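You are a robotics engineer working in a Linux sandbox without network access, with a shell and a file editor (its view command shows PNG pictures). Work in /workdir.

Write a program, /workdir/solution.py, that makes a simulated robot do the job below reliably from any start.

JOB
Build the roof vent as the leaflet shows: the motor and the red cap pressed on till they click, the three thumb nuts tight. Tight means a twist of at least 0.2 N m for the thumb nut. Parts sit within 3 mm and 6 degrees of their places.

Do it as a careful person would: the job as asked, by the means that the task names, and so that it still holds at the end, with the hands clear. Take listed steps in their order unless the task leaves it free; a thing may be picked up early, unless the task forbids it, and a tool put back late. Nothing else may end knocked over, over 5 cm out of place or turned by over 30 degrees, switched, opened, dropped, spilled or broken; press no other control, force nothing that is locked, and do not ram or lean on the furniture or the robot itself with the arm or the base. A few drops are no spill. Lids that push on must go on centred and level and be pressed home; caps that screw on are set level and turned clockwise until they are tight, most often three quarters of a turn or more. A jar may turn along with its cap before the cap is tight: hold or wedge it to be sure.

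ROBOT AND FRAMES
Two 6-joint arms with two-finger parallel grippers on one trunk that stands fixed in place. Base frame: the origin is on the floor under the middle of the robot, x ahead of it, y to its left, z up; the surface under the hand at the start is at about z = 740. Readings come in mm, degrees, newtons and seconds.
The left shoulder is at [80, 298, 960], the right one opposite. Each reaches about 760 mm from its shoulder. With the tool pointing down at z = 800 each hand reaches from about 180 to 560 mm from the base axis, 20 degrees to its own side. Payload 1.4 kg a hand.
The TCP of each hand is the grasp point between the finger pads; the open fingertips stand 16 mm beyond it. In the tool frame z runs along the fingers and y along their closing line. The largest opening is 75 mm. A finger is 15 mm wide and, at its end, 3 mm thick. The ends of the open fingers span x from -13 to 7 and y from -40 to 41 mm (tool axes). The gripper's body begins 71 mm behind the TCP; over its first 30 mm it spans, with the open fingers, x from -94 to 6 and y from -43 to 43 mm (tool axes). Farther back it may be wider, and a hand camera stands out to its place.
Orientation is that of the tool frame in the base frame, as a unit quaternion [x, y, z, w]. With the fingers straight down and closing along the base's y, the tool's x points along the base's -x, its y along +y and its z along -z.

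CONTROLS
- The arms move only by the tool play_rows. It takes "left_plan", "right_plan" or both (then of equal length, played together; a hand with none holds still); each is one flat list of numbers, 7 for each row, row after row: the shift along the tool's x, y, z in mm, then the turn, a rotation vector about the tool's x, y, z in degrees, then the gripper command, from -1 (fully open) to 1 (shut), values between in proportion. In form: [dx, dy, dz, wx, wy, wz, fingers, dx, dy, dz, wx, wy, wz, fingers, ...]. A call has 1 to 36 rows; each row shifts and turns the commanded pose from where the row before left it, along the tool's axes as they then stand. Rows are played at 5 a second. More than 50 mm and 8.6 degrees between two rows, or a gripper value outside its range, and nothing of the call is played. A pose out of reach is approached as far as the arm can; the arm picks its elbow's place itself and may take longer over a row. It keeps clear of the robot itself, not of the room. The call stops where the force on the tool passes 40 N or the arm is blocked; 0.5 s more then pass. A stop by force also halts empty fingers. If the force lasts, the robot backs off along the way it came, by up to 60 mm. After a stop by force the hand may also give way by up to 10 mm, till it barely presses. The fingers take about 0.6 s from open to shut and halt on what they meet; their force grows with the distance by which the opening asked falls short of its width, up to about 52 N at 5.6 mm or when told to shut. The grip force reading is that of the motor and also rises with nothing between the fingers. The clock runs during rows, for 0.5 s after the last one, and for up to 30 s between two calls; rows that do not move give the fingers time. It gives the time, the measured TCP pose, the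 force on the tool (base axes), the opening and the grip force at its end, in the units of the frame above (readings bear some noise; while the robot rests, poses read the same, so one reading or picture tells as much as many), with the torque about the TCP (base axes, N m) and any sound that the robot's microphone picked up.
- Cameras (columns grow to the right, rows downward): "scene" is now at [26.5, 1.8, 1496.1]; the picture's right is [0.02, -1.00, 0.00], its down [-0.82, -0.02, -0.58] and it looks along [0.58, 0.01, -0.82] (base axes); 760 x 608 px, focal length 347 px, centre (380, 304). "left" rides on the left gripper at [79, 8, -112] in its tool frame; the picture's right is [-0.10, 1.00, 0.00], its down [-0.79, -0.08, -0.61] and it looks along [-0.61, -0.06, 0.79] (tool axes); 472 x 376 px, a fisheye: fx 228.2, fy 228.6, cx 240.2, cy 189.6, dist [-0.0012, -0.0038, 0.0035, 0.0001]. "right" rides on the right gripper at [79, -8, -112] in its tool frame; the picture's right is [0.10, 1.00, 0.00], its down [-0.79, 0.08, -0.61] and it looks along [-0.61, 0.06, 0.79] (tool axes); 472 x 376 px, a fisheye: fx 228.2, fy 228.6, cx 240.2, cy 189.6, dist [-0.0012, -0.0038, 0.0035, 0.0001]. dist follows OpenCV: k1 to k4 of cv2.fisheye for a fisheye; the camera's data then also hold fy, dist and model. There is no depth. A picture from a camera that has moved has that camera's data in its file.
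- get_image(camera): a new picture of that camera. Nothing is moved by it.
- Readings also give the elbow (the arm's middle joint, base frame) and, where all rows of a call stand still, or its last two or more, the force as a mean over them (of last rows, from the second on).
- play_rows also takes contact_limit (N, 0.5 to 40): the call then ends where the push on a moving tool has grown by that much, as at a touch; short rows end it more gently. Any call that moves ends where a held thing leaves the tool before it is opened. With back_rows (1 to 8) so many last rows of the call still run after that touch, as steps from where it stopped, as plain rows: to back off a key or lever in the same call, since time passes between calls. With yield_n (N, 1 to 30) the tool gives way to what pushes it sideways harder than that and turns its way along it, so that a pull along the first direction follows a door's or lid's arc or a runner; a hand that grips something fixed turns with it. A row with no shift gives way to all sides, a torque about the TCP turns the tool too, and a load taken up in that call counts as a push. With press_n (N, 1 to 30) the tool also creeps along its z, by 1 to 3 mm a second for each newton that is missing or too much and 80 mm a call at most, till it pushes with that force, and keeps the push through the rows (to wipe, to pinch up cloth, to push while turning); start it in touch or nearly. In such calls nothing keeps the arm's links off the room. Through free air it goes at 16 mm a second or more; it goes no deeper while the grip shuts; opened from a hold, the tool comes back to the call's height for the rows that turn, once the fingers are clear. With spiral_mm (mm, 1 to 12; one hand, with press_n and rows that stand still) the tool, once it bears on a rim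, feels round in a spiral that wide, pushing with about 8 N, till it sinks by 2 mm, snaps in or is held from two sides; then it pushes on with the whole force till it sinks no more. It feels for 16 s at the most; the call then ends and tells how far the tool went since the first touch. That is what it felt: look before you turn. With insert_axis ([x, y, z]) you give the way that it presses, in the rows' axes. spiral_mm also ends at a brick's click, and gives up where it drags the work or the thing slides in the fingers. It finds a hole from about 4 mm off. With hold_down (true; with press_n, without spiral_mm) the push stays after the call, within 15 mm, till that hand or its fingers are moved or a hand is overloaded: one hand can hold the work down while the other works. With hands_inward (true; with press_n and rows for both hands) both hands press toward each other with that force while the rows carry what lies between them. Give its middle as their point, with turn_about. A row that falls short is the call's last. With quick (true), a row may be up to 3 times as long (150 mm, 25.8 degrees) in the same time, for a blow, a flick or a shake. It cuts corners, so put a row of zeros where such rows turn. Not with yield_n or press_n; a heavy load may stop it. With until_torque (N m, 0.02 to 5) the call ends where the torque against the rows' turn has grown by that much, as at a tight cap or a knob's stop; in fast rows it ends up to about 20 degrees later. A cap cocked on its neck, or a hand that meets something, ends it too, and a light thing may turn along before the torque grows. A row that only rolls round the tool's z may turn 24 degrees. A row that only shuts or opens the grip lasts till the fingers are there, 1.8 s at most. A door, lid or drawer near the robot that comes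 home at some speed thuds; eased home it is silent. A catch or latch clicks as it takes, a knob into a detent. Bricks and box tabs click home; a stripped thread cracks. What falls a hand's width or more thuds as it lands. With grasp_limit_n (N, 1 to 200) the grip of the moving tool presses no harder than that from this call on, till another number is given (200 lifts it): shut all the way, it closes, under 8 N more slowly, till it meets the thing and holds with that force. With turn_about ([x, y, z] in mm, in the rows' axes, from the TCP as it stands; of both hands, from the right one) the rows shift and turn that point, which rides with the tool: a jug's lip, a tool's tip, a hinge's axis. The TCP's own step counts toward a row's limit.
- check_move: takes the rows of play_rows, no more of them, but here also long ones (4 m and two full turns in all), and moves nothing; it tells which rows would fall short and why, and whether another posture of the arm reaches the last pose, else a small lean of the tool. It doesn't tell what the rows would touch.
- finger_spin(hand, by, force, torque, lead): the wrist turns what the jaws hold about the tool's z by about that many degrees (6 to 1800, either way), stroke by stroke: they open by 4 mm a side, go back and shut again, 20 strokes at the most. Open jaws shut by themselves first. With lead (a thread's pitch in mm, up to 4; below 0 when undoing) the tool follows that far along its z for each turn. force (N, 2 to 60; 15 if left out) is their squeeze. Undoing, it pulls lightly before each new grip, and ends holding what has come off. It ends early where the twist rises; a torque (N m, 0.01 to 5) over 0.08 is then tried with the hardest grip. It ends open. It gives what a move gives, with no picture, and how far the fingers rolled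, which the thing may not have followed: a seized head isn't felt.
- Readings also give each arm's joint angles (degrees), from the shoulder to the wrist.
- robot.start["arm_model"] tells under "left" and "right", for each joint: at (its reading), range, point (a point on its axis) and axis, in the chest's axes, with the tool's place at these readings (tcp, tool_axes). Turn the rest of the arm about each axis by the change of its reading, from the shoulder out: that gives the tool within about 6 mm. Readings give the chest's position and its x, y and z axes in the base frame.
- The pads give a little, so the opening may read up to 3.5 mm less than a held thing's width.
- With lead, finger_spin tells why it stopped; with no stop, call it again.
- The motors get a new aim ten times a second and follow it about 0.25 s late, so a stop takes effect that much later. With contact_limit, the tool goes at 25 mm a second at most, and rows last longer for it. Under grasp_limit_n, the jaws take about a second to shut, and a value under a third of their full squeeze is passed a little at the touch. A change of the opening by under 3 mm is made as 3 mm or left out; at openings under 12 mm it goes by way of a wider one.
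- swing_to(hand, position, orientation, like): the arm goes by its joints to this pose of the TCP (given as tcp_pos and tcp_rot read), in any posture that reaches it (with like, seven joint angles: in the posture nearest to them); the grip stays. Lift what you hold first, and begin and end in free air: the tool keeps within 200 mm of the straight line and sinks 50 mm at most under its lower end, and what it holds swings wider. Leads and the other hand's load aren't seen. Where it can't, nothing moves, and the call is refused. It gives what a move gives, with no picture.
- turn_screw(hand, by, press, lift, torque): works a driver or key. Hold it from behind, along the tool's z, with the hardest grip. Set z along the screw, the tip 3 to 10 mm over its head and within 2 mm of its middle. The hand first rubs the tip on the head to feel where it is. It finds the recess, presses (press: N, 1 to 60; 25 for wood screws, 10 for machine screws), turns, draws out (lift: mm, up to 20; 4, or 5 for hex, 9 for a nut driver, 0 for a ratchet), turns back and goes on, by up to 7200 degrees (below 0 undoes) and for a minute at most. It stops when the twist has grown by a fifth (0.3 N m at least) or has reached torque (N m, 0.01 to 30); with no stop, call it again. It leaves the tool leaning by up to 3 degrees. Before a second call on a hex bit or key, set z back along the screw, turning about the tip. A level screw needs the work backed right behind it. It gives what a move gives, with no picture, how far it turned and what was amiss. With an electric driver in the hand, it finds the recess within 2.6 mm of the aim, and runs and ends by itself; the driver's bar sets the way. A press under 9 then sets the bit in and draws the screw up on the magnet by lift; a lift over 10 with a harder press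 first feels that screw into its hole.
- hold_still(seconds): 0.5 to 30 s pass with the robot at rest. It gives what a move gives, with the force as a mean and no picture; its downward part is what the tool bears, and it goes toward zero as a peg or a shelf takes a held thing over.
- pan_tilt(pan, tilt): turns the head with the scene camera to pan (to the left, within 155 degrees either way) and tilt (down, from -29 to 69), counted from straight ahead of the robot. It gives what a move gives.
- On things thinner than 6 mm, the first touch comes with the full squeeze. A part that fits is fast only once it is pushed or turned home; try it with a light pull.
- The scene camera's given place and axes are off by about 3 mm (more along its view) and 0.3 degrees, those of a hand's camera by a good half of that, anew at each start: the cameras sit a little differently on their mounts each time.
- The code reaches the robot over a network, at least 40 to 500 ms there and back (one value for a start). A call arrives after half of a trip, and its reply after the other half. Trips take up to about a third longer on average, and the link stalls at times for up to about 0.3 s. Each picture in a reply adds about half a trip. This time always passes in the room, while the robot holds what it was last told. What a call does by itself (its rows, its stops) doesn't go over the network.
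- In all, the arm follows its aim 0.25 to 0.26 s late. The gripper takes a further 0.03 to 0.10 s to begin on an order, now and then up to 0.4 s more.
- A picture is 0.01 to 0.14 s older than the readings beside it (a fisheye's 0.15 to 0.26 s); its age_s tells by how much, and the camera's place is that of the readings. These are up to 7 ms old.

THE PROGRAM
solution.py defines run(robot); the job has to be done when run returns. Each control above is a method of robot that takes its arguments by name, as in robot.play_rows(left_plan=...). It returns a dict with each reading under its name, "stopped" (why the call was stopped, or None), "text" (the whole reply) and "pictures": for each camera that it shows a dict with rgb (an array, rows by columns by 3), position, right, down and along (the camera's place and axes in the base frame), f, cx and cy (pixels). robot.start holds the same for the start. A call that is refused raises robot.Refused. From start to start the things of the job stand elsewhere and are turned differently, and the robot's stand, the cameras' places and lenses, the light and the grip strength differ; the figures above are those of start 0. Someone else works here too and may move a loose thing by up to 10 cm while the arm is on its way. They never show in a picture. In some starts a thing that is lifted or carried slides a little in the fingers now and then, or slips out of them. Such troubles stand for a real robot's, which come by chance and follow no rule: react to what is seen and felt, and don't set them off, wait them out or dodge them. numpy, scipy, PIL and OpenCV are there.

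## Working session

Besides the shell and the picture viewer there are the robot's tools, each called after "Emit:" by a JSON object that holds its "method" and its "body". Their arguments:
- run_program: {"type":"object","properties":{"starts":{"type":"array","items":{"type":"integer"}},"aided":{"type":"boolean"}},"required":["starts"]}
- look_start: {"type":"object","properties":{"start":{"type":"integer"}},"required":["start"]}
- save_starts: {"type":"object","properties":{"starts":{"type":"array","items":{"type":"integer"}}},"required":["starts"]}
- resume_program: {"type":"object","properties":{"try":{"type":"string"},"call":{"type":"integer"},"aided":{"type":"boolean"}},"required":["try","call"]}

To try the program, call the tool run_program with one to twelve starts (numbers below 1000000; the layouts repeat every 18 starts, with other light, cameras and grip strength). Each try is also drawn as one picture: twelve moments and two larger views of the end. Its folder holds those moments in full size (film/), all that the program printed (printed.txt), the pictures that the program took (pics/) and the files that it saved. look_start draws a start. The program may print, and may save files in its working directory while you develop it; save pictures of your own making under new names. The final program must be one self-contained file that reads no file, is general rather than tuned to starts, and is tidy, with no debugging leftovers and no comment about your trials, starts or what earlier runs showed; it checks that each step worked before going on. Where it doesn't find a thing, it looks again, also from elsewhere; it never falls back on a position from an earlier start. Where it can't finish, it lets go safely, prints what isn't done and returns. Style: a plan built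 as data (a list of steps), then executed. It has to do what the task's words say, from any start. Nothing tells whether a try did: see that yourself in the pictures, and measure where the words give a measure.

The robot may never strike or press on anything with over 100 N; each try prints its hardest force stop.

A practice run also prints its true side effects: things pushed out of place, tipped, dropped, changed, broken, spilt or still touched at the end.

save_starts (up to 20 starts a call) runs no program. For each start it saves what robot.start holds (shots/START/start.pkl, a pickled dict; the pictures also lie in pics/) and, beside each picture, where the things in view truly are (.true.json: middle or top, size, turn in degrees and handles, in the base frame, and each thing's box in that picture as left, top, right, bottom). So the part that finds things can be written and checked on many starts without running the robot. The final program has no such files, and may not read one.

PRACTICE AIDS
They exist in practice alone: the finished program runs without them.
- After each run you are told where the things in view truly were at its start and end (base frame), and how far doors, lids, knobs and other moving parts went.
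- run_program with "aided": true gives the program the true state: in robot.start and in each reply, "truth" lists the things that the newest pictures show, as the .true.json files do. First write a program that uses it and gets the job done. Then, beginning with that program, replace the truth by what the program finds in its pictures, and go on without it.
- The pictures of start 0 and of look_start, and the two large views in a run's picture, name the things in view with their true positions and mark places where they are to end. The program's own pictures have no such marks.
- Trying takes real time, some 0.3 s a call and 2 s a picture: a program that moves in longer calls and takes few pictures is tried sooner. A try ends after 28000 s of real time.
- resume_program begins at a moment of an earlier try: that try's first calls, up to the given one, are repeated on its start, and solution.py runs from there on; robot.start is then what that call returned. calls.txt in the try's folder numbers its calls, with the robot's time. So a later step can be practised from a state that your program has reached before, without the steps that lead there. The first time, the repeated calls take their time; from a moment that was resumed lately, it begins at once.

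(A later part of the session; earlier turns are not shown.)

```bash
cd /workdir && cat src/f_bench.py
```

```text
# ---------------------------------------------------------------- what is known of the bench

LOOSE = (4, 4, 0, 0, 0, 3)
STANDING = (.7, .7, .3, .5, .5, 0)
GIVE = (1, 1, 2.5, .5, .5, .5)
WHOLE_TABLE = grid((160, 160), (480, 160), 0) + [590, 0, TABLE]
LYING = [tipped(az, 90) for az in range(0, 180, 15)]
POSTURES = [tipped(az, tilt) for tilt in range(0, 181, 18)
            for az in np.linspace(0, 360, 1 + int(19 * np.sin(np.radians(tilt))), endpoint=False)]
UPRIGHT = 7     # degrees
VIEWPOINTS = (-30, 35, 70, 190), (-60, 50, 110, 165), (-5, 45, 60, 165)    # of the vent: heading, lean, distance, height
TABLE_EDGE = 230
ELBOW_ROOM = 75
STAND = 165, 900    # the robot's stand ends at this x and this height
OPEN_HAND = cKDTree(hand_points(75))


class Bench:
    """The things on the table and the two arms: finds, measures and gets about."""

    def __init__(self, robot):
        self.robot = robot
        self.arms = []
        self.arms += [Arm(robot, name, self.arms) for name in ('left', 'right')]
        self.left, self.right = self.arms
        self.vent, self.board = Node(VENT.shape, kind=VENT), Node(BOARD.shape, kind=BOARD)
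        self.parts = {name: Node(kind.shape, at, parent=self.board, kind=kind) for name, (kind, at) in ON_BOARD.items()}
        self.parts |= {name: Node(kind.shape, kind=kind) for name, kind in ON_TABLE.items()}
        self.head = Camera()
        self.decoys = []        # places where something else was taken for a lost part

    def things(self):
        return [self.vent, self.board, *self.parts.values()]

    def loose(self):
        """The things that stand on the table by themselves."""
        return [thing for thing in self.things()[1:] if thing.parent is None]

    def scene(self):
        return self.things() + [node for arm in self.arms for node in (arm.hand, *arm.fingers)]

    def riders(self, thing):
        return [other for other in self.things() if other.rides_on(thing)]

    def other(self, arm):
        return self.right if arm is self.left else self.left

    def hidden(self, part, eye):
        """What share of a standing part's top the other parts hide from this place."""
        X = part.world(ring(part.kind.radius, part.kind.height))
        return np.any([other.shape.hides(other.local(X), other.local(eye), -1, 2) for other in self.parts.values()
                       if other is not part], 0).mean()

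    # ---- getting about

    def distance(self, X, ignore):
        """How far these points keep from the things, up to 99 mm."""
        return min(thing.shape.distance(thing.local(X)) for thing in self.things() if thing not in ignore)

    def clearance(self, p, R, gap, ignore=()):
        """How far a hand at this pose keeps from the table, the robot's stand and the things."""
        X = hand_points(gap) @ R.T + p
        far = [thing for thing in self.things()[1:] if norm((thing.pose()[0] - p)[:2]) > thing.kind.radius + 220]
        return min(X[:, 2].min() - TABLE, (X[:, ::2] - STAND).max(1).min(), self.distance(X, [*ignore, *far]))

    def aloft(self, arm, p, R):
        """Joint angles for a pose raised till the hand and its load pass over everything; it leans more if it must."""
        load = [] if arm.held is None else [arm.held.shape.vertices @ arm.held.R.T + arm.held.p]
        X = np.vstack([hand_points(75), *load])
        cruise = max(thing.pose()[0][2] + thing.kind.height for thing in self.riders(self.vent)) + 28
        for spare, extra in itertools.product((SPARE, -99), range(0, 40, 3)):
            turned = R @ rot([0, -extra - max(tip_toward(-R[:, 2], facing(R)), 0), 0])
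            pose = np.r_[p[:2], max(p[2], cruise - (X @ turned[2]).min())], turned
            if arm.room(*pose) > 3 and arm.spare(*pose) > spare:
                return arm.solve(*pose)
        raise Trouble(f'the {arm.name} arm cannot reach there')

    def route(self, arm, p, R):
        """Joint waypoints up, across and down to a pose; the arm swings where it is least stretched."""
        if norm((p - arm.hand.p)[:2]) < 25 and norm(rotvec(R @ arm.hand.R.T)) < 12:
            return arm.line(p, R)
        up, over = self.aloft(arm, *arm.hand.pose()), self.aloft(arm, p, R)
        shares = [.2, *[.7] * 5] if over[2] > up[2] else [.8, *[.3] * 5]
        return arm.line(*arm.pose(up)) + [up + shares * (over - up), over] + arm.line(p, R, arm.pose(over))

    def first_in_reach(self, arm, options):
        """The best of the options (merit, place, tool axes, ...) that the hand can come down to."""
        for option in sorted(options, key=lambda option: -option[0]):
            with contextlib.suppress(Trouble):
                arm.line(*option[1:3], arm.pose(self.aloft(arm, *option[1:3])))
                return option
        return (-99,)

    def crowded(self, arm, route):
        """Whether this route takes the hand too near the other one."""
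        gaps = [self.apart(arm.pose(q), self.other(arm).hand.pose()) for q in arm.course(route, 30)]
        return min(gaps) < min(gaps[0] - 5, ELBOW_ROOM - 10)

    def travel(self, arm, p, R, opening=None):
        """Takes a hand to a pose; the other hand, if idle and in the way, is parked first."""
        route, other = self.route(arm, p, R), self.other(arm)
        if other.held is None and norm(p - self.berth(arm)) > 1 and self.crowded(arm, route):
            self.park(other)
        arm.move(route, opening=opening)

    @staticmethod
    def apart(one, other):
        """How far apart two hands at these poses are, up to 100 mm."""
        X = (hand_points(75) @ one[1].T + one[0] - other[0]) @ other[1]
        return min(OPEN_HAND.query(X, distance_upper_bound=100)[0].min(), 100)

    @staticmethod
    def berth(arm):
        return np.array([240, 450 * arm.side, 1000])

    def park(self, arm):
        if norm(self.berth(arm) - arm.hand.p) > 30:
            self.travel(arm, self.berth(arm), leaning(20 * arm.side, 12))

    # ---- finding things

    def lookouts(self):
        """Views of the whole table: from the head, with the arms out of the way, and then from each hand."""
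        for arm in self.arms:
            self.park(arm)
        for pan, tilt in ((5, 52), (20, 44)):
            self.robot.pan_tilt(pan=pan, tilt=tilt)
            picture = self.robot.get_image(camera='scene')['pictures']['scene']
            self.head.put(picture['position'], axes_of(picture))
            yield View(picture, self.head)
        for arm in self.arms:
            self.travel(arm, np.array([520, 240 * arm.side, 1000]), leaning(0, 20), 75)
            yield arm.picture()
            self.park(arm)

    def rank(self, view, thing, starts, reach, step, blur):
        """Tries the thing round each start (place, yaw); gives the best (score, place, yaw) of each, best first."""
        bodies, shifts, hits = self.riders(thing) or [thing], grid((reach, step), (reach, step), 0, 0, 0, 0), []
        scene = bodies + [finger for arm in self.arms if view.node is arm.camera for finger in arm.fingers]
        for p, yaw in starts:
            thing.p, thing.R = p, rot_z(yaw)
            free = abs(self.vent.local(p + shifts[:, :3])[:, :2]).max(1) > (0 if thing is self.vent else 110)
            scores = np.where(free, sweep(view, bodies, scene, p, shifts, blur, 2 * blur), -1)
            hits.append((scores.max(), p + shifts[scores.argmax(), :3], yaw))
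        return sorted(hits, key=lambda hit: -hit[0])

    def locate(self, view, thing, centres):
        """Sets the thing to its likeliest place within 80 mm of the centres, and tells how well that is borne out.

        The board looks much like the table, so it is found by way of a nut that stands on it.
        """
        period = thing.kind.period or 1
        if thing is self.board:
            spots = [nut.p for nut in self.riders(thing) if nut.kind is NUT]
            seeds = self.rank(view, Node(NUT.shape), [(centre + BOARD.height * UP, 0) for centre in centres], 80, 5, 1.5)[:2]
            starts = [(p - rot_z(yaw) @ spot, yaw) for _, p, _ in seeds for spot in spots for yaw in range(0, 360, 8)]
            starts.append((np.r_[thing.p[:2], TABLE], heading(thing.R[:, 0])))
        else:
            seeds = self.rank(view, thing, itertools.product(centres, (-16, 0, 16) if period > 1 else (0,)), 80, 8, 2.5)[:3]
            starts = [(p, yaw) for _, p, _ in seeds for yaw in np.arange(-(period // 2), period / 2, 4)]
        starts = [(p, yaw + turn) for _, p, yaw in self.rank(view, thing, starts, 8, 2.5, 1.5)[:3] for turn in range(-4, 5, 2)]
        score, thing.p, yaw = self.rank(view, thing, starts, 6, 1.5, 1)[0]
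        thing.R = rot_z(yaw)
        Fit([view], self.riders(thing), self.riders(thing), {thing: LOOSE}, (2, 1.5))
        if thing is self.vent:
            view.balance(thing.world(ring(88, FLANGE)))
        return score

    def ground(self, X):
        """The height of the table, or of the board, under these points."""
        return TABLE + BOARD.height * (abs(self.board.local(X)[..., :2]) < [103, 52]).all(-1)

    def glimpse(self, view, part, centres):
        """Like locate, but by its main body alone, for a part that may have fallen over. The leaflet is no place for it."""
        kind, eye, hits = part.kind, view.node.pose()[0], [(-1, part.world(part.kind.middle))]
        index, tint, *_ = kind.shape.solids[0]
        body = Shape().solid(kind.shape.vertices[index] - kind.middle, tint)
        for centre in centres:
            X = centre + grid((80, 3), (80, 3), 0)
            X[:, 2] = self.ground(X)
            ahead, aside = abs(self.vent.local(X)[:, :2]).T
            free = (np.maximum(ahead, aside) > 120) & (X[:, 0] > TABLE_EDGE) & ((X[:, 0] < self.vent.p[0] + 140) | (aside > 270))
            for other in self.things():
                if other is not part:
                    free &= ~other.shape.hides(other.local(X + 8 * UP), other.local(eye), -1, 5 * other.kind.tumbles)
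            for decoy in self.decoys:
                free &= norm((X - decoy)[:, :2], axis=1) > 20
            for R in (EYE3, *LYING) if free.any() else ():
                Y = X[free] + (kind.middle[2] if R is EYE3 else kind.radius) * UP
                scores = sweep(view, [Node(body, Y.mean(0), R)], [], Y.mean(0), np.c_[Y - Y.mean(0), 0 * Y], 1, 2)
                hits.append((scores.max(), Y[scores.argmax()]))
        score, middle = max(hits, key=lambda hit: hit[0])
        part.put(middle - kind.middle, EYE3)
        return score

    def find(self, things, *areas):
        """Finds these things in these areas or anywhere on the table, from one lookout after another."""
        for view in self.lookouts():
            for centres in (*areas, WHOLE_TABLE):
                things = [thing for thing in things
                          if (self.glimpse if thing.kind.tumbles else self.locate)(view, thing, centres) < .5 * thing.kind.clarity]
                if not things:
                    return
        raise Lost(f'the {things[0].kind.name} is nowhere to be seen')

    def nearest(self, p):
        return min(self.arms, key=lambda arm: norm(arm.chain.points[0] - p))

    def look_round(self, part):
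        """Close views of a part from three sides."""
        middle, views = part.world(part.kind.middle), []
        arm = self.nearest(middle)
        for turn, lean in ((-40, 40), (40, 40), (0, 5)):
            for share, height in itertools.product((1, .5), range(50, 130, 15)):
                p, R = middle + height * UP, leaning(heading(middle - arm.chain.points[0]) + share * turn, lean + 30 * (1 - share))
                if arm.room(p, R) > 3 and self.clearance(p, R, 75, [part]) > 15:
                    self.travel(arm, p, R, 75)
                    view = arm.picture()
                    self.measure([view], {})
                    view.node = Camera(None, *arm.camera.pose())
                    view.node.white = arm.camera.white
                    views.append(view)
                    break
        return views

    def examine(self, part, views):
        """Works out from these views how a part lies; tells whether it is that part at all."""
        kind, middle, hits, fits = part.kind, part.world(part.kind.middle), [], []
        shifts, eyes = grid((15, 3), (15, 3), (12, 3), 0, 0, 0), {view.node: view.node.pose() for view in views}
        for R in POSTURES:
            part.put(middle - R @ kind.middle, R)
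            scores = sum((sweep(view, [part], [part], middle, shifts, 2, 6) for view in views), np.zeros(len(shifts)))
            hits.append((scores.max(), part.p + shifts[scores.argmax(), :3], R))
        starts = [(hit, 1) for hit in (hits[0], hits[-1])] + [(hit, 10) for hit in sorted(hits, key=lambda hit: -hit[0])[:8]]
        for (_, part.p, part.R), turn in starts:
            free = {part: (3, 3, 3, turn, turn, turn)} | dict.fromkeys(eyes, (.7, .7, .7, 0, 0, 0))
            fit = Fit(views, [part], self.things(), free, (6, 4, 2.5, 1.5, 1.5), eyes)
            X = part.world(kind.shape.vertices)
            sunk = min(X[:, 2].min() - TABLE, self.board.shape.distance(self.board.local(X))) < -3
            fits.append((fit.merit + 4 * (turn == 1) - 12 * sunk, fit.share[part], part.p, part.R))
        _, share, part.p, part.R = max(fits, key=lambda fit: fit[0])
        if kind is SLEEVE and tilt_of(part.R) > 90:     # its ends are alike
            part.put(part.world(kind.height * UP), part.R @ rot([180, 0, 0]))
        if tilt_of(part.R) < UPRIGHT:
            part.R = EYE3
        return share > .5 * kind.clarity and self.distance(part.world([kind.middle]), [part, self.board]) > 4

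    def search(self, part):
        """Finds a lost part again: on the board, which may have been moved, or by itself."""
        around = lambda thing: box((-70, 70), (-70, 70), (TABLE,)) + thing.pose()[0] * [1, 1, 0]
        place = part.p if part.parent is self.board else None
        if place is not None:
            self.find([self.board], around(self.board))
        part.attach(None)
        area, self.decoys = around(part), []
        for _ in range(6):
            self.find([part], area, WHOLE_TABLE - [120, 0, 0])
            self.decoys.append(part.p)
            if not part.kind.tumbles or self.examine(part, self.look_round(part)):
                break
        else:
            raise Lost(f'the {part.kind.name} is nowhere to be seen')
        if place is not None and norm((self.board.local(part.p) - place)[:2]) < 10 and tilt_of(part.R) < UPRIGHT:
            part.attach(self.board)

    # ---- measuring with the hand cameras

    def measure(self, views, free, guesses=({},), touching=None, reaches=(6, 4, 2.5, 1.5, 1.5)):
        """Fits the hands that took these views, and the free things, to them and to the vent.

        A guess gives nodes the poses to start from; a later guess counts only if it fits clearly
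        better than the first. What a touching hand shows is not learnt: the arm gives under load.
        """
        arms = [arm for arm in self.arms if any(view.node is arm.camera for view in views)]
        bodies = [thing for thing in self.things() if any(thing.rides_on(node) for node in (self.vent, *free))]
        bodies += [finger for arm in arms if arm.held is not None for finger in arm.fingers]
        origins = {arm.hand: arm.pose(arm.q) for arm in arms if arm is not touching}
        free = free | {arm.hand: np.hstack([arm.doubt(), np.diag(GIVE)]) if arm is touching else arm.doubt() for arm in arms}
        first = {node: (node.p, node.R) for node in free}

        def attempt(guess, reaches):
            for node, pose in (first | guess).items():
                node.p, node.R = pose
            return Fit(views, bodies, self.scene(), free, reaches, origins)

        fits = [attempt(guess, reaches) for guess in guesses]
        if fits[0].count[self.vent] > 60 and max(fit.share[self.vent] for fit in fits) < .75:
            fits.append(attempt({}, (14, 10, 8, *reaches)))
        fit = max(fits, key=lambda fit: fit.merit + 4 * (fit is fits[0]))
        for node, pose in fit.poses.items():
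            node.p, node.R = pose
        for arm in arms:
            if arm is not touching:
                arm.learn(fit.spread[arm.hand])
        return fit

    def overlook(self, arm, az, lean, distance, height):
        """Takes a hand to a viewpoint of the vent; the right hand's is the mirror image of the left one's."""
        self.travel(arm, self.vent.p - distance * flat(az * arm.side) + height * UP, leaning(az * arm.side, lean))

    def calibrate(self, arm, viewpoints):
        """Learns where the camera sits on the hand, and where the hand truly is; tells whether the vent showed each time."""
        arm.forget()
        for k, viewpoint in enumerate(viewpoints):
            self.overlook(arm, *viewpoint)
            view = arm.picture()
            if k == 0:
                Fit([view], arm.fingers, [arm.hand, *arm.fingers], {arm.camera: (2, 2, 2, .15, .15, .15)}, (8, 6, 4, 3, 2, 1.5))
                for blur, reach, step in ((3.5, 8, 1), (2, 1.5, .5)):
                    eye, axes = arm.camera.pose()
                    guesses = grid(0, 0, 0, (reach, step), (reach, step), (min(reach, 6), 2 * step))
                    guesses[:, 3:] = guesses[:, 3:] @ axes.T
                    turn = rot(-guesses[sweep(view, self.things(), self.scene(), eye, guesses, blur, 9).argmax(), 3:])
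                    arm.hand.put(eye + turn @ (arm.hand.p - eye), turn @ arm.hand.R)
            if self.measure([view], {}, reaches=(8, 6, 4, 3, 2, 1.5, 1.5)).share[self.vent] < .5:
                return False
            if k == 0:
                view.balance(self.vent.world(ring(88, FLANGE)))
        return True

    def prepare(self):
        self.find([self.vent, *self.loose()])
        for arm in (self.right, self.left):
            self.park(self.other(arm))
            if not any(self.calibrate(arm, np.roll(VIEWPOINTS, k, 0)) for k in range(len(VIEWPOINTS))):
                raise Trouble(f'the {arm.name} camera does not find the vent')

    def find_holes(self, views, dome):
        """Sets the dome's turn by its holes, which are dark spots on a circle; tells whether they showed."""
        turns, darkness = np.arange(0, 360, .25), 0
        X = dome.world([[STUD_CIRCLE * flat(turn + beside) + DOME_BRIM * UP for turn in turns] for beside in (0, -4.5, 4.5)])
        for view in views:
            uv, eye = view.pixels(X), view.node.pose()[0]
            seen = view.shows(uv).ravel()
            for other in self.scene():
                seen &= ~other.shape.hides(other.local(X.reshape(-1, 3) + 3 * UP), other.local(eye), -1, 2 * (other is not dome))
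            spot, *sides = np.log(sample(cv2.GaussianBlur(view.image, (0, 0), .7).sum(2) + 10, uv))
            darkness += (seen.reshape(3, -1).all(0) * (np.min(sides, 0) - spot)).clip(0, .5).reshape(3, -1).sum(0)
        darkness = gaussian_filter1d(darkness, 4, mode='wrap')
        if darkness.max() > .55:
            dome.R = dome.R @ rot_z(wrap(turns[darkness.argmax()], STUD_SPACING))
        return darkness.max() > .55

    def spot(self, arm, part, reach, least):
        """Measures a part that stands under the hand, within reach of its place; it is lost if too little of it shows."""
        view, thing = arm.picture(), self.board if part.parent is self.board else part
        free, guesses = {part: STANDING}, [{}]
        if thing.parent is None:
            pose, yaw = thing.pose(), heading(thing.R[:, 0])
            _, p, _ = self.rank(view, thing, [(thing.p, yaw)], reach, 2.5, 2)[0]
            turns = range(-6, 7, 2) if thing is self.board else grid((thing.kind.period / 2, 2))[:, 0]
            _, p, yaw = self.rank(view, thing, [(p, yaw + turn) for turn in turns], 3, 1.5, 1.2)[0]
            thing.p, thing.R = pose
            free[thing], guesses = LOOSE, [{}, {thing: (p, rot_z(yaw))}]
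        fit = self.measure([view], free, guesses)
        witness = part if fit.count[part] >= 8 else thing
        if fit.share[witness] < least * witness.kind.clarity:
            raise Lost(f'the {part.kind.name} is not where it was')
        if part.kind is DOME:
            self.find_holes([view], part)
```

```bash
cd /workdir && sed -n 1,260p src/g_skills.py
```

```text
# ---------------------------------------------------------------- handling the parts

PITCH = 1.0
TIGHT, FIRM = .22, .4   # N m


@dataclass
class Grip:
    """How a hand stands to an upright part: its heading and lean, and to which side the part's axis lies."""
    az: float
    lean: float
    side: int = 1

    def pose(self, kind, foot):
        offset = kind.grip * UP - kind.ahead * flat(self.az) - self.side * kind.aside * flat(self.az + 90)
        return foot + offset, leaning(self.az, self.lean)


class Fitter(Bench):
    """Picks parts up, brings them to their seats and makes them fast."""

    def __init__(self, robot):
        super().__init__(robot)
        self.source = None      # the pose and the parent that the held part had
        self.goal = None        # the grip with which it goes to its seat
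        self.gripped_axis = UP  # its axis as the jaws took it, in the tool's axes
        self.brought = False    # whether the present step's part has been at the vent
        self.tried = []         # the headings from which it has been reached for

    def place(self, step, height):
        return self.vent.world([*step.axis[:2], height])

    def offset(self, step):
        """How far the step's part is beside its axis, and the height of its foot."""
        foot = self.vent.local(self.parts[step.part].pose()[0])
        return norm(foot[:2] - step.axis[:2]), foot[2]

    def height(self, step):
        return self.offset(step)[1]

    def entered(self, step):
        aside, height = self.offset(step)
        return aside < 3.5 and height < step.mouth - step.entry

    def is_set(self, step):
        """Whether the part was let go at the vent and last seen home; for a nut, on its stud."""
        aside, height = self.offset(step)
        if self.parts[step.part].parent is not self.vent or aside > 4:
            return False
        if step.fastening == 'snap' and not any(arm.clicked for arm in self.arms):
            return False
        return height < (step.mouth + 1 if step.fastening == 'thread' else step.seat + 3.5)

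    def holder(self):
        return next((arm for arm in self.arms if arm.held is not None), None)

    # ---- choosing grips

    def merit(self, arm, part, p, R, rise, gap):
        """How well a pose suits a hand that holds this part, and the poses up to rise above it."""
        qs = [arm.solve(p + height * UP, R) for height in (0, rise)]
        room = min(map(arm.chain.room, qs))
        if room < 3:
            return -99
        clear, stretched = self.clearance(p, R, gap, [part]), max(65 - min(q[2] for q in qs), 0)
        return min(room, 12) + 3 * min(clear, 4) + .5 * min(clear, 14) - .3 * stretched - .06 * abs(qs[0][4] - 90)

    def rate_pick(self, arm, part, grip):
        """The merit of a grip on a standing part; a clear view counts, and so does a heading that has not failed yet."""
        p, R = grip.pose(part.kind, part.pose()[0])
        merit = self.merit(arm, part, p, R, 40, part.kind.width + 22)
        if merit > -20:
            merit -= 6 * self.hidden(part, p + R @ arm.camera.p) + 3 * sum(abs(wrap(grip.az - az)) < 15 for az in self.tried)
        return merit

    def choose_stroke(self, arm, step):
        """The best stroke for turning a nut: its merit, and the grips at which it begins and ends."""
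        nut, foot, strokes = self.parts[step.part], self.place(step, step.seat), [(-99, None, None)]
        natural = heading(foot - arm.chain.points[0])

        def ease(grip, spare):
            p, R = grip.pose(NUT, foot)
            room = min(arm.room(p, R), arm.room(p + 6 * UP, R), 12)
            return room / 6 if room > 3 and arm.spare(p + 6 * UP, R) > spare and self.clearance(p, R, 40, [nut]) > 1.5 else 0

        for spare, penalty in ((SPARE, 0), (-99, 10)):
            for lean in (36, 40, 44, 48, 50, 52, 53, 54, 56, 58):
                grips = [Grip(natural + turn, lean) for turn in range(48, -49, -3)]
                for fits, run in itertools.groupby([(ease(grip, spare), grip) for grip in grips], lambda rated: rated[0] > 0):
                    eases, run = zip(*run)
                    if fits and len(run) > 6:
                        strokes.append((sum(eases) - .2 * abs(lean - 45) - penalty, run[0], run[-1]))
            if len(strokes) > 1:
                break
        return max(strokes, key=lambda stroke: stroke[0])

    def choose_grips(self, arm, step):
        """The best pair of grips with one lean: its merit, the grip at the part's place and that at its seat."""
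        part, seat, options = self.parts[step.part], self.place(step, step.seat), [(-99, None, None)]
        kind, natural, leans = part.kind, heading(seat - arm.chain.points[0]), range(22, 65, 3)
        rate = lambda grip: (self.merit(arm, part, *grip.pose(kind, seat), step.mouth - step.seat + 15, kind.width + 12), grip)
        if kind is NUT:
            stroke, first, last = self.choose_stroke(arm, step)
            if first is None:
                return options[0]
            past_knob = lambda az: min(abs(wrap(az - heading(seat - self.vent.p))), 20)
            leans, middle = [first.lean], (first.az + last.az) / 2
            start = max(np.arange(last.az + 12, first.az - 5, 2), key=lambda az: past_knob(az) - .2 * abs(az - middle - 12))
        for lean, side in itertools.product(leans, (1, -1) if kind.aside else (1,)):
            grips = [Grip(heading(part.pose()[0] - arm.chain.points[0]) + turn, lean, side) for turn in range(-48, 49, 12)]
            picks = [(self.rate_pick(arm, part, grip), grip) for grip in grips]
            if kind is DOME:
                turn = self.misturn(part)
                pairs = [(pick, rate(Grip(natural + wrap(pick[1].az + turn - natural, STUD_SPACING), lean))) for pick in picks]
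            elif kind is NUT:
                pairs = itertools.product(picks, [(min(stroke, 30), Grip(start, lean))])
            else:
                pairs = itertools.product(picks, [rate(Grip(natural + turn, lean, side)) for turn in range(-48, 49, 12)])
            options += [(min(a[0], b[0]) + .3 * max(a[0], b[0]) - .12 * abs(lean - 35), a[1], b[1]) for a, b in pairs]
        return max(options, key=lambda option: option[0])

    def best(self, choose, step, arms):
        """The arm with the best choice, and that choice; the first of the arms is taken unless it is clearly worse."""
        merit, *choice = choose(arms[0], step)
        arm = arms[0]
        if merit < 25 and len(arms) > 1:
            rival, *its_choice = choose(arms[1], step)
            if rival > merit + 8:
                arm, merit, choice = arms[1], rival, its_choice
        if merit < -20:
            raise Trouble(f'no hand reaches both the {self.parts[step.part].kind.name} and its seat')
        return arm, *choice

    def misturn(self, dome):
        """How far the dome has to turn for its holes to meet the studs."""
        return wrap(heading(self.vent.R[:, 0]) - heading(dome.pose()[1][:, 0]), STUD_SPACING)

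    # ---- picking up and letting go

    def fetch(self, step):
        part = self.parts[step.part]
        for _ in range(3):
            if tilt_of(part.pose()[1]) > UPRIGHT:
                self.stand_up(part)
        if tilt_of(part.pose()[1]) > UPRIGHT:
            raise Trouble(f'the {part.kind.name} does not stand up')
        kind, on_left = part.kind, self.vent.local(part.pose()[0])[1] > -100
        arm, grip, self.goal = self.best(self.choose_grips, step, self.arms if on_left else self.arms[::-1])
        p = grip.pose(kind, part.pose()[0])[0] - 25 * flat(grip.az)
        self.travel(arm, *arm.pose(self.aloft(arm, p, leaning(grip.az, min(grip.lean, 35)))), 75)
        self.spot(arm, part, 40, .55)
        arm, grip, self.goal = self.best(self.choose_grips, step, [arm])
        self.tried.append(grip.az)
        for height, pace, opening in ((30, 25, 75), (3, 15, kind.width + 26)):
            p, R = grip.pose(kind, part.pose()[0])
            arm.go(p + height * UP, R, pace, opening=opening)
            self.spot(arm, part, 12, .3)
        self.seize(arm, part, *grip.pose(kind, part.pose()[0]))
        return arm

    def seize(self, arm, part, p, R):
        """Shuts the jaws on a part at this pose of the hand, and lifts it."""
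        kind, opening = part.kind, arm.opening
        arm.trim(p, R, tolerance=1.5)
        arm.jaws(0, kind.squeeze, 7)
        if not kind.pinched(arm.gap):
            arm.jaws(opening)
            raise Lost(f'the jaws missed the {kind.name}')
        self.source = *part.pose(), part.parent
        part.attach(arm.hand)
        arm.held, self.gripped_axis, self.brought = part, part.R[:, 2], False
        if not kind.aside:
            part.p[1] = 0       # the jaws centre it
        arm.lift(25)

    def release(self, arm, parent):
        part, arm.held = arm.held, None
        part.attach(parent)
        arm.jaws(part.kind.width + 12)
        if part.kind is not NUT or parent is not self.vent:
            arm.lift(35, back=8)

    def set_down(self, arm, p, R, parent):
        """Lets the held part go where it touches down with the hand at this pose."""
        self.travel(arm, p + 12 * UP, R)
        arm.trim(p + 10 * UP, R, arm.held.pose()[0])
        arm.lift(-12.5, touch=True)
        self.release(arm, parent)

    def put_back(self, arm):
        """Sets the held part down as it was found."""
        foot, axes, parent = self.source
        R = axes @ arm.held.R.T
        self.set_down(arm, foot - R @ arm.held.p, R, parent)

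    # ---- standing a fallen part up

    def pinch(self, part, R):
        """The hand's pose that has the fingertips round a fallen part's middle, clear of the ground."""
        kind, middle = part.kind, part.world(part.kind.middle)
        p = middle - (16 - .55 * min(kind.radius, kind.middle[2])) * R[:, 2]
        tips = box((-5.5, 6), (-kind.width / 2, kind.width / 2), (16,)) @ R.T + p
        return p + max((self.ground(tips) - tips[:, 2]).max(), 0) * UP, R

    def choose_turnover(self, arm, part):
        """How best to turn a fallen part toward upright by a change of lean: merit, first pose, last lean.

        Where there is no room for that, the part is only laid elsewhere.
        """
        axis, options = part.R[:, 2], []
        for az, lean in itertools.product(heading(axis) + np.arange(0, 360, 20), range(-40, 51, 10)):
            (p, R), tilt = self.pinch(part, leaning(az, lean)), tip_toward(axis, az)
            for turn in (np.clip(tilt, -90, 90), wrap(tilt, 90)):
                if abs(R[:, 1] @ axis) < .1 and -46 < lean + turn < 56:
                    merit = self.merit(arm, part, p + 4 * UP, R, 30, part.kind.width + 14)
                    merit -= .12 * abs(tilt - turn) + .04 * abs(lean + turn / 2 - 15)
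                    options += [(merit, p, R, np.clip(lean + turn, -42, 52))] * int(merit > -25)
        return self.first_in_reach(arm, options)

    def choose_landing(self, arm, lean):
        """The pose, at this lean, that sets the held part on a free spot of the table, with room to turn it further."""
        part, options = arm.held, []
        X = part.shape.vertices @ part.R.T + part.p
        for spot in grid((40, 40), (250, 50), 0) + [390, 200 * arm.side, TABLE]:
            free = self.distance(ring(30, TABLE + 10, spot[:2]), [part])
            for az in range(-180, 180, 20) if free > 15 else ():
                p, R = spot - (X @ leaning(az, lean)[2]).min() * UP, leaning(az, lean)
                merits = [self.merit(arm, part, spot + 20 * UP, leaning(az, end), 40, part.kind.width + 14) for end in (-40, 50)]
                options.append((min(merits) + .1 * min(free, 50) - .02 * abs(spot[1] - self.vent.p[1] - 150), p, R))
        merit, *pose = self.first_in_reach(arm, options)
        if merit < 0:
            raise Trouble(f'there is no room to set the {part.kind.name} down')
        return pose

    def stand_up(self, part):
        """Turns a fallen part upright, by a quarter turn at the most."""
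        arm, (merit, *choice) = max(((arm, self.choose_turnover(arm, part)) for arm in self.arms), key=lambda option: option[1][0])
        if not choice:
            raise Trouble(f'no hand gets at the fallen {part.kind.name}')
        p, R, lean = choice
        self.travel(arm, p + 30 * UP, R, 75)
        self.measure([arm.picture()], {part: (1.5, 1.5, .7, 1, 1, 2)})
        arm.go(*self.pinch(part, R), opening=part.kind.width + 14, touch=True)
        self.seize(arm, part, *self.pinch(part, R))
        self.set_down(arm, *self.choose_landing(arm, lean), None)
        if not self.examine(part, self.look_round(part)):
            raise Lost(f'the {part.kind.name} has rolled away')

    # ---- bringing a part to its seat

    def watch(self, arm, step):
        """Brings the other hand's camera to look from the side at the spot where a hand will set its part."""
        watcher, az, target, options = self.other(arm), facing(arm.hand.R), self.place(step, step.mouth + 10), []
        poses = [self.bringing(arm, self.place(step, height)) for height in (step.seat, step.mouth, step.mouth + 25)]
        offsets = [(stud - target) * [1, 1, 0] for stud in self.vent.world(STUDS)]
        best_turn = 60 if arm.held.kind is NUT else 90
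        for turn, lean, distance in itertools.product(range(48, 137, 8), (35, 45), range(130, 260, 15)):
            way = flat(az + turn * arm.side)
            p, R = target - distance * way + 75 * UP, leaning(az + turn * arm.side, lean)
            room = watcher.room(p, R)
```

```bash
cd /workdir && sed -n 261,510p src/g_skills.py; cat src/h_plan.py
```

```text
            if room > 3:
                open_view = min([28] + [abs(np.cross(way, d)[2]) for d in offsets if d @ way < -20])
                options.append((min(room, 10) - .12 * abs(turn - best_turn) + .3 * open_view - .1 * distance + .1 * lean, p, R))
        for _, p, R in sorted(options, key=lambda option: -option[0]):
            if all(self.apart(pose, (p, R)) > ELBOW_ROOM for pose in poses) and self.clearance(p, R, 75) > 15:
                with contextlib.suppress(Trouble):
                    route = self.route(watcher, p, R)
                    if not self.crowded(watcher, route):
                        break
        else:
            raise Trouble('the other hand finds no place to look from')
        watcher.move(route, opening=75)

    def bringing(self, arm, foot, spin=0):
        """The hand's pose that has the held part upright with its foot at this place, turned by spin."""
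        p, R = arm.held.pose()
        turn = rot_z(spin) @ onto(R[:, 2])
        return foot + turn @ (arm.hand.p - p), turn @ arm.hand.R

    def sight(self, arm, touching=False):
        """Measures the held part against the vent with both hands' cameras.

        It may have slid in the fingers. Where it touches, the hand is higher than it reads, and it may be all but hidden.
        """
        part, (p, R) = arm.held, arm.hand.pose()
        views, guesses = [arm.picture(), self.other(arm).picture()], [{}]
        part.R = onto(part.R[:, 2], self.gripped_axis) @ part.R
        tall = part.kind.height > 20    # of a short part, little but its height can be told
        if touching:
            guesses += [{arm.hand: (p + give * UP, R)} for give in (3, 6)]
        else:
            slides = grid((10 * tall, 2), 0, (14, 2), 0, (15 * tall, 5), 0)
            moves = np.hstack([slides[:, :3] @ rot_z(facing(R)).T, slides[:, 3:] @ R.T])
            scores = sum(sweep(view, [part], self.scene(), p, moves, 1.5, 5) for view in views)
            shift, turn = moves[(scores - .005 * norm(slides * [1, 1, 1, .4, .4, .4], axis=1)).argmax()].reshape(2, 3) @ R
            guesses.append({part: (rot(turn) @ part.p + shift, rot(turn) @ part.R)})
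        fit = self.measure(views, {part: (1.4, .7, 1.4, *[1.2 if tall else .3] * 3)}, guesses, arm if touching else None)
        shown = fit.share[part] > .3 * part.kind.clarity
        if touching:
            return shown or fit.count[part] < 30
        if shown:
            if norm(np.cross(part.R[:, 2], self.gripped_axis)) > np.radians(4):
                self.gripped_axis = part.R[:, 2]
            if part.kind is DOME:
                self.find_holes(views, part)
        return shown

    def present(self, arm, step):
        """Carries the held part to just over its place, with the other hand looking on."""
        over = self.place(step, max(step.mouth + 18, 72))
        self.travel(arm, *self.bringing(arm, over, wrap(self.goal.az - facing(arm.hand.R))))
        self.brought = True
        self.watch(arm, step)
        if not self.sight(arm):
            raise Trouble(f'the {arm.held.kind.name} does not show in the fingers')

    def align(self, arm, foot, tolerance=1.2):
        """Sets the held part upright with its foot at this place, looking again after each correction."""
        part, keyed = arm.held, arm.held.kind is DOME
        for _ in range(4):
            p, R = self.bringing(arm, foot, self.misturn(part) if keyed else 0)
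            if norm(p - arm.hand.p) > 12 or norm(rotvec(R @ arm.hand.R.T)) > 3:
                arm.go(p + 3 * UP, R)
            arm.trim(p, R, part.pose()[0], tolerance, (1, 1, .4, .6, .6, 1.3 if keyed else .2))
            before = part.pose()[0]
            self.sight(arm)
            moved, off = (norm((part.pose()[0] - place)[:2]) for place in (before, foot))
            if moved < tolerance and off < 1.5 * tolerance and not (keyed and abs(self.misturn(part)) > 1.2):
                break

    def enter(self, arm, step):
        """Gets the held part's foot past the mouth of its place; if it will not go in, tries a little to each side."""
        for ahead, aside in ((0, 0), (0, 0), (2, 0), (-2, 0), (0, 2), (0, -2)):
            shift = rot_z(facing(arm.hand.R)) @ [ahead, aside, 0]
            self.align(arm, self.place(step, step.mouth + 3) - 3 * arm.drift() + shift)
            arm.dip(self.height(step) - step.mouth + 3)
            arm.wiggle()
            if self.sight(arm, touching=True) and self.entered(step):
                return
            arm.lift(step.mouth + 7 - self.height(step), touch=True)
        raise Trouble(f'the {arm.held.kind.name} does not go in')

    def lower(self, arm, step):
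        arm.lift(step.seat - 2 - self.height(step), touch=True)
        if self.height(step) > step.seat + 4:
            arm.wiggle(4)

    # ---- the ways of making a part fast

    def slide(self, arm, step):
        """Takes the part as far down as the fingers have room; it slides the rest of the way by itself."""
        arm.lift(step.seat + 7 - self.height(step), touch=True)

    def rest(self, arm, step):
        self.lower(arm, step)
        arm.push(4)

    def snap(self, arm, step):
        self.lower(arm, step)
        for force in (12, 17, 22):
            if not arm.clicked:
                arm.push(force)
        if not arm.clicked:
            arm.play([arm.q] * 3, touch=True, press_n=28, insert_axis=(-UP @ arm.hand.R).tolist())
        if not arm.clicked:
            raise Trouble(f'the {arm.held.kind.name} does not click')

    def thread(self, arm, step):
        """Gives the nut the first bit of a turn, and tries with a light pull whether the thread has caught."""
        foot, (p, R) = arm.held.pose()[0], arm.hand.pose()
        angle = max(wrap(self.best(self.choose_stroke, step, [arm])[2].az - facing(R)), -25)
        turns = [rot_z(share * angle) for share in np.linspace(0, 1, 9)[1:]]
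        qs = arm.course(arm.path((foot + turn @ (p - foot), turn @ R) for turn in turns), 20)
        arm.play(arm.chase(qs, 3), touch=True)
        arm.lift(16, touch=True)
        if self.height(step) > step.mouth + 4:
            raise Trouble('the nut does not catch on its stud')

    def inspect(self, step):
        """Looks with both hands' cameras whether the part is on its axis, and how high; tells whether it shows there."""
        part, views = self.parts[step.part], [arm.picture() for arm in self.arms]
        height = step.mouth - 2.5 if step.fastening == 'thread' else step.seat + .5
        part.attach(self.vent)
        part.p, part.R = np.array([*step.axis[:2], height]), onto(part.R[:, 2]) @ part.R
        span = (step.mouth - step.seat) / 2
        moves = grid(0, 0, (span + 3, 1.5), 0, 0, (part.kind.period / 2, 4)) + (step.seat + span - height) * np.eye(6)[2]
        best = moves[sum(sweep(view, [part], self.scene(), part.pose()[0], moves, 1.3, 5) for view in views).argmax()]
        fit = self.measure(views, {part: (1, 1, 1.5, 1.5, 1.5, 2)}, [{}, {part: (part.p + best[:3], rot(best[3:]) @ part.R)}])
        return fit.share[part] > .6 * part.kind.clarity and self.offset(step)[0] < 4

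    def install(self, step):
        arm = self.holder() or self.fetch(step)
        if not self.entered(step):
            self.present(arm, step)
            self.enter(arm, step)
        getattr(self, step.fastening)(arm, step)
        self.release(arm, self.vent)
        if not self.inspect(step):
            raise Lost(f'the {self.parts[step.part].kind.name} does not show at its seat')
        if not self.is_set(step):
            raise Trouble(f'the {self.parts[step.part].kind.name} is not home')

    # ---- screwing a nut down

    def round_nut(self, arm, nut, start, end, lean):
        """Joint angles that take the hand round the nut from one heading to another, a row each."""
        n = int(abs(end - start) / 7.5) + 1
        shares = np.r_[0, (np.arange(n) + .5) / n, 1]
        return np.array(arm.path(Grip(start + (end - start) * share, lean).pose(NUT, nut.pose()[0]) for share in shares))

    def swing_round(self, arm, nut, grip):
        """Takes the open hand round the nut to a grip, and measures the nut's height from there unless the knob hides it."""
        qs = self.round_nut(arm, nut, facing(arm.hand.R), grip.az, grip.lean)
        arm.play([arm.q, *arm.chase(qs), qs[-1]], [NUT.width + 12] * (len(qs) + 3))
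        self.measure([arm.picture()], {nut: (0, 0, .7, 0, 0, 0)})

    def stroke(self, arm, nut, first, last, hard, torque):
        """Turns the nut from one grip to another; tells whether the jaws kept it, and the twist that it held against."""
        self.swing_round(arm, nut, first)
        arm.trim(*first.pose(NUT, nut.pose()[0]), tolerance=3, weights=(.8, .8, 1, .3, .3, .1), tries=3)
        forth = [arm.q, *arm.chase(self.round_nut(arm, nut, first.az, last.az, first.lean), 1)]
        stopped = arm.play(forth, [NUT.width - (6.7 if hard else 5.2)] * len(forth), touch=True, until_torque=torque)
        return NUT.pinched(arm.gap), torque if 'torque' in (stopped or '') else arm.twist

    def screw_down(self, step):
        """Turns the nut, stroke by stroke, till it is down and has held against the twist time after time."""
        nut = self.parts[step.part]
        arm, first, last = self.best(self.choose_stroke, step, sorted(self.arms, key=lambda arm: norm(arm.hand.p - nut.pose()[0])))
        self.park(self.other(arm))
        if norm(arm.hand.p - nut.pose()[0]) > 35:
            self.travel(arm, *last.pose(NUT, nut.pose()[0]), NUT.width + 12)
        nut.p, nut.R = np.array([*step.axis[:2], nut.p[2]]), EYE3
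        drop, due, signs, misses, held, twists = PITCH * (first.az - last.az) / 360, nut.p[2], 0, 0, False, []
        while signs < 4:
            if due < step.seat - 4:
                raise Trouble('the nut does not come tight')
            torque = FIRM if held and signs >= 2 else TIGHT
            kept, twist = self.stroke(arm, nut, first, last, signs > 0 or due < step.seat - 1, torque)
            due, misses, held = due - drop, 0 if kept else misses + 1, kept and twist > .8 * TIGHT
            if misses > 3:
                raise Lost('the jaws do not find the nut on its stud')
            if held:
                signs += nut.p[2] < step.seat + 2.5
                twists.append(twist)
            elif kept and torque == TIGHT:
                signs, nut.p[2] = max(signs - .5, 0), max(nut.p[2] - drop, step.seat)
        self.swing_round(arm, nut, Grip(last.az + 12, last.lean))
        if nut.p[2] > step.seat + 2.5:
            raise Trouble('the nut binds before it is down')
        print(f'{step.part}: held against', *[f'{twist:.2f}' for twist in twists[-4:]], 'N m')
        arm.lift(25, back=6)

    # ---- whole steps

    def recover(self, step, trouble, again):
        """Gets ready for another go at a step. A part that keeps giving trouble in the fingers is set down, to be taken anew."""
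        arm = self.holder()
        if arm is not None:
            if again or tilt_of(self.source[1]) > UPRIGHT:
                self.put_back(arm)
            return
        for arm in self.arms:
            if arm.gap < 60:
                arm.jaws(min(arm.gap + 12, 75))
        if self.brought:
            for arm in sorted(self.arms, key=lambda arm: norm(arm.hand.p - self.vent.p)):
                self.overlook(arm, *VIEWPOINTS[1])
            if self.inspect(step):
                return
        if self.brought or isinstance(trouble, Lost):
            self.search(self.parts[step.part])

    def carry_out(self, step):
        """Does a step; after a mishap it sets things right and tries again, a few times."""
        mishap, self.tried = None, []
        self.brought = self.left.clicked = self.right.clicked = False
        for attempt in range(8):
            try:
                if mishap:
                    print(f'{step.part}: {mishap}; trying again')
                    self.recover(step, mishap, attempt % 2 == 0)
                if not self.is_set(step):
                    self.install(step)
                if step.fastening == 'thread':
                    self.screw_down(step)
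                return
            except (Trouble, self.robot.Refused) as trouble:
                mishap = trouble
        raise mishap

    def withdraw(self):
        """Sets down what is still held, and takes the hands away."""
        for arm in sorted(self.arms, key=lambda arm: arm.held is not None):
            with contextlib.suppress(Trouble, self.robot.Refused):
                if arm.held is not None:
                    self.put_back(arm)
            with contextlib.suppress(Trouble, self.robot.Refused):
                if arm.held is None:
                    arm.jaws(max(arm.opening, min(arm.gap + 12, 75)))
                    self.park(arm)


# ---------------------------------------------------------------- the plan

@dataclass(eq=False)
class Step:
    """Which part goes where on the vent base, and how it is made fast. Heights are its foot's, over the table."""
    part: str
    axis: np.ndarray
    mouth: float            # where it first meets what takes it
    seat: float             # where it is home
    fastening: str          # 'rest', 'slide', 'snap' or 'thread'
    entry: float = 3.5      # how far below the mouth it has surely gone in


def build_plan():
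    middle = np.zeros(3)
    return [Step('motor', middle, HOLDER_TOP, 14.5, 'snap'),
            Step('wheel', middle, SHAFT_TOP, 61.5, 'rest'),
            Step('cap', middle, SHAFT_TOP, 85.5, 'snap'),
            Step('screen', middle, COLLAR_TOP, 55, 'rest'),
            *[Step(f'sleeve {k}', stud, STUD_TOP, 55, 'slide') for k, stud in enumerate(STUDS)],
            Step('dome', middle, STUD_TOP - 22, 85.3, 'rest'),
            *[Step(f'nut {k}', stud, STUD_TOP + 2, 110.3, 'thread', entry=1.4) for k, stud in enumerate(STUDS)]]


def run(robot):
    fitter, plan = Fitter(robot), build_plan()
    try:
        fitter.prepare()
        while plan:
            fitter.carry_out(plan[0])
            plan.pop(0)
        print('The roof vent is built.')
    except Exception as trouble:    # whatever went wrong, the hands must let go and get clear
        print(f'Stopped: {trouble}. Not done: {", ".join(step.part for step in plan)}.')
    fitter.withdraw()
```

```bash
cd /workdir && ls runs | sed 's/_start.*//' | sort | uniq -c | tail -15; grep -H "slipped" runs/02[5-9]_*/printed.txt runs/03*_*/printed.txt | cut -c1-150; cat dev/lg.sh; bash dev/lg.sh 036_start200 | sed -n 1,60p | cut -c1-220
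```

```text
      1 022
      1 023
     12 024
     12 025
      3 026
      3 027
     12 028
     12 029
      1 030
     12 031
      1 032
     10 033
      6 034
     12 035
     12 036
runs/029_start140/printed.txt:nut 0: the thumb nut slipped out of the fingers; trying again
runs/031_start147/printed.txt:sleeve 1: the sleeve slipped out of the fingers; trying again
runs/031_start148/printed.txt:sleeve 1: the sleeve slipped out of the fingers; trying again
runs/031_start168/printed.txt:nut 1: the thumb nut slipped out of the fingers; trying again
runs/035_start193/printed.txt:nut 1: the thumb nut slipped out of the fingers; trying again
runs/035_start197/printed.txt:dome: the dome slipped out of the fingers; trying again
runs/035_start197/printed.txt:nut 0: the thumb nut slipped out of the fingers; trying again
runs/036_start200/printed.txt:wheel: the fan wheel slipped out of the fingers; trying again
#!/bin/bash
r=${1:-$(ls /workdir/runs | tail -1)}; grep -vE "${2:-^\[[0-9]+\]   }" /workdir/runs/$r/debug.txt | sed -E "s/; the commanded pose is now the measured one//g; s/ +/ /g; s/\[ /[/g; s/ \]/]/g; s/\. / /g; s/\.\]/]/g"
[4] SURVEY vent base [581 -6 740] 0 0.60
[4] SURVEY parts board [481 274 740] -91 0.55
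[4] SURVEY wheel [640 217 740] 15 0.48
[4] SURVEY screen [631 365 740] 0 0.92
[4] SURVEY dome [507 -250 740] 2 0.83
[5] SEEN leaflet [831 -33 873] yaw -90.0 tilt 0
[6] M1 r[-2.5 -5.4 2.6][0.6 -0.8 0.5] vent 0.95/465 
[8] M2 r[-0 -0 0.5][-0 0.2 0.3] vent 0.91/467 
[10] M3 r[0.7 -0.2 -1.3][-0.1 -0 0.1] vent 0.91/490 
[13] M4 l[2 -2.9 -1.3][0.4 -0 -0.2] vent 0.95/478 
[15] M5 l[1 -0 1.1][-0 0.2 -0.1] vent 0.90/463 
[17] M6 l[0.7 -0.4 -1.6][0.1 0.1 -0.1] vent 0.93/505 
[17] STEP motor
[17] SNAP motor t 45.6
[17] grips l 36 [(-6, 40, 1), (-42, 40, 1)]
[19] M7 l[-1.2 -5.5 -0.7][-0.6 -0.1 -0.3] motor[0.1 0.2 0][-0.1 -0 0] 0.65/80 parts board[1.5 0.4 0][0 0 -0.5] 0.96/110 vent 0.84/252 g2
[19] grips l 36 [(-6, 40, 1), (-42, 40, 1)]
[21] M8 l[0.8 0 0.6][-0.2 -0.2 0.1] motor[0 0.4 0.3][0.2 0.1 0] 0.62/126 parts board[-0.1 -0.1 0][0 0 0.1] 0.96/111 vent 0.76/180 g2
[23] M9 l[-0.1 0.1 0.2][-0 -0.1 0.1] motor[-0.3 0.3 0.2][0.2 0.1 -0] 0.56/133 parts board[-0.2 -0.1 0][0 0 0.1] 0.92/122 vent 0.87/132 g2
[25] jaws (0, 50, 7) gap 30.9 grip 54.4 F [-1 -1 -1]
[30] M10 l[1.2 1.4 0.3][0.4 -0.3 -0.1] r[-1.5 -0.4 0.5][-0 0 0] motor[0.1 -0 -0.3][0.1 -1.1 -0] 0.81/185 vent 0.90/859 g2
[30] sight foot [1 1.8 74.5] ax [-0.02 0.01] F [-2 1 -2] gap 30.9 TRUE [580 2 115] y-129 t0 f73
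[30] present foot [1 1.8 74.5] ax [-0.02 0.01] F [-2 1 -2] gap 30.9 
[37] M11 l[0.4 1.6 -0.3][0.1 0.1 0.1] r[-0.1 0.1 -0][0 -0 0] motor[0.1 -0.6 0.2][0.6 -0.7 -0.3] 0.71/144 vent 0.87/881 g2
[37] sight foot [0.6 0.4 34.4] ax [0.01 0.01] F [-1 0 -2] gap 30.9 TRUE [581 1 76] y-128 t1 f33
[39] M12 l[0 -0 0][0 0 0] r[-0 -0 0][0 -0 0] motor[-0.1 -0.1 0][0.6 -0.8 -0.3] 0.70/145 vent 0.87/881 g2
[39] sight foot [0.6 0.3 34.4] ax [0.01 0.01] F [-1 0 -2] gap 30.9 TRUE [581 1 76] y-128 t1 f33
[39] align foot [0.6 0.3 34.4] ax [0.01 0.01] F [-1 0 -2] gap 30.9 
[40] dip[5.4] foot [0.3 0.9 32.7] ax [0.01 0.01] F [0 0 -1] gap 30.9 
[41] wiggle[] foot [-1 0.7 23.5] ax [0.02 0.01] F [2 -2 1] gap 30.9 
[43] M13 l[0.4 -1.2 1.7][-0.1 -0.1 -0.1] r[0 -0.2 -0][-0 -0 -0] motor[-0.1 0.3 -0.6][0.4 -1.4 -0.3] 0.76/114 vent 0.88/875 g3
[43] sight foot [-0.5 -0.2 25.8] ax [0.01 0.02] F [2 -2 1] gap 30.9 TRUE [580 0 67] y-128 t2 f24
[44] lower foot [-0.1 -0.9 16.5] ax [0.01 0.02] F [-2 1 3] gap 30.9 
[45] push[12] foot [-0.1 -0.8 16.6] ax [0.01 0.02] F [-2 2 3] gap 30.9 
[46] !! play_rows None ['heard: snap']
[46] push[17] foot [-1.1 -0.6 15.5] ax [0.01 0.01] F [-2 2 3] gap 30.9 
[47] jaws (44,) gap 43.9 grip 0.0 F [2 -1 0]
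[50] M14 l[-0.3 -0.1 0][0 0 0] r[0 0 -0.1][0 -0 0] motor[0 0.1 0.4][-0.5 -0.5 0] 0.62/123 vent 0.90/868 g2
[50] INSPECT motor True [0.1 15.4] seat 14.5 TRUE [579 0 56] y-128 t0 f14
[50] STEP wheel
[50] SNAP wheel t 105.0
[50] grips l 36 [(28, 40, 1), (-30, 40, 1)]
[52] M15 l[0.5 -1.7 0.8][-0.2 -0.2 -0] wheel[2.2 1.1 0][0 0 -0.3] 0.74/208 vent 0.98/81 g2
[52] grips l 36 [(28, 40, 1), (-30, 40, 1)]
[54] M16 l[1 0.4 0.8][-0.1 -0.2 0.1] wheel[-0.5 -0.7 0][0 0 -0] 0.56/282 vent 0.88/50 g2
[56] M17 l[0.6 -0.2 0.5][-0.1 -0.2 0] wheel[1.1 -0.7 0][0 0 -0.3] 0.50/253 vent 0.91/43 g2
[60] jaws (0, 40, 7) gap 27.3 grip 31.5 F [1 -1 0]
[62] !! play_rows stopped in row 21 (left hand): the held thing left the tool []
[62] RECOVER wheel Lost('the fan wheel slipped out of the fingers') ['carry_out', 'install', 'present', 'travel', 'move', 'play']
[62] SNAP rec62 t 132.3
[64] jaws (18.5,) gap 19.0 grip 0.1 F [0 0 0]
[68] SURVEY wheel [694 23 740] 23 0.11
[68] SURVEY wheel [693 24 740] 20 0.10
[68] SURVEY wheel [693 24 740] 20 0.10
[70] SURVEY wheel [693 26 740] -16 0.12
[70] SURVEY wheel [693 28 740] -13 0.12
[70] SURVEY wheel [693 28 740] -13 0.12
[72] SURVEY wheel [618 -114 740] -21 0.12
[72] SURVEY wheel [619 -114 740] -20 0.12
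[72] SURVEY wheel [619 -114 740] -20 0.12
```

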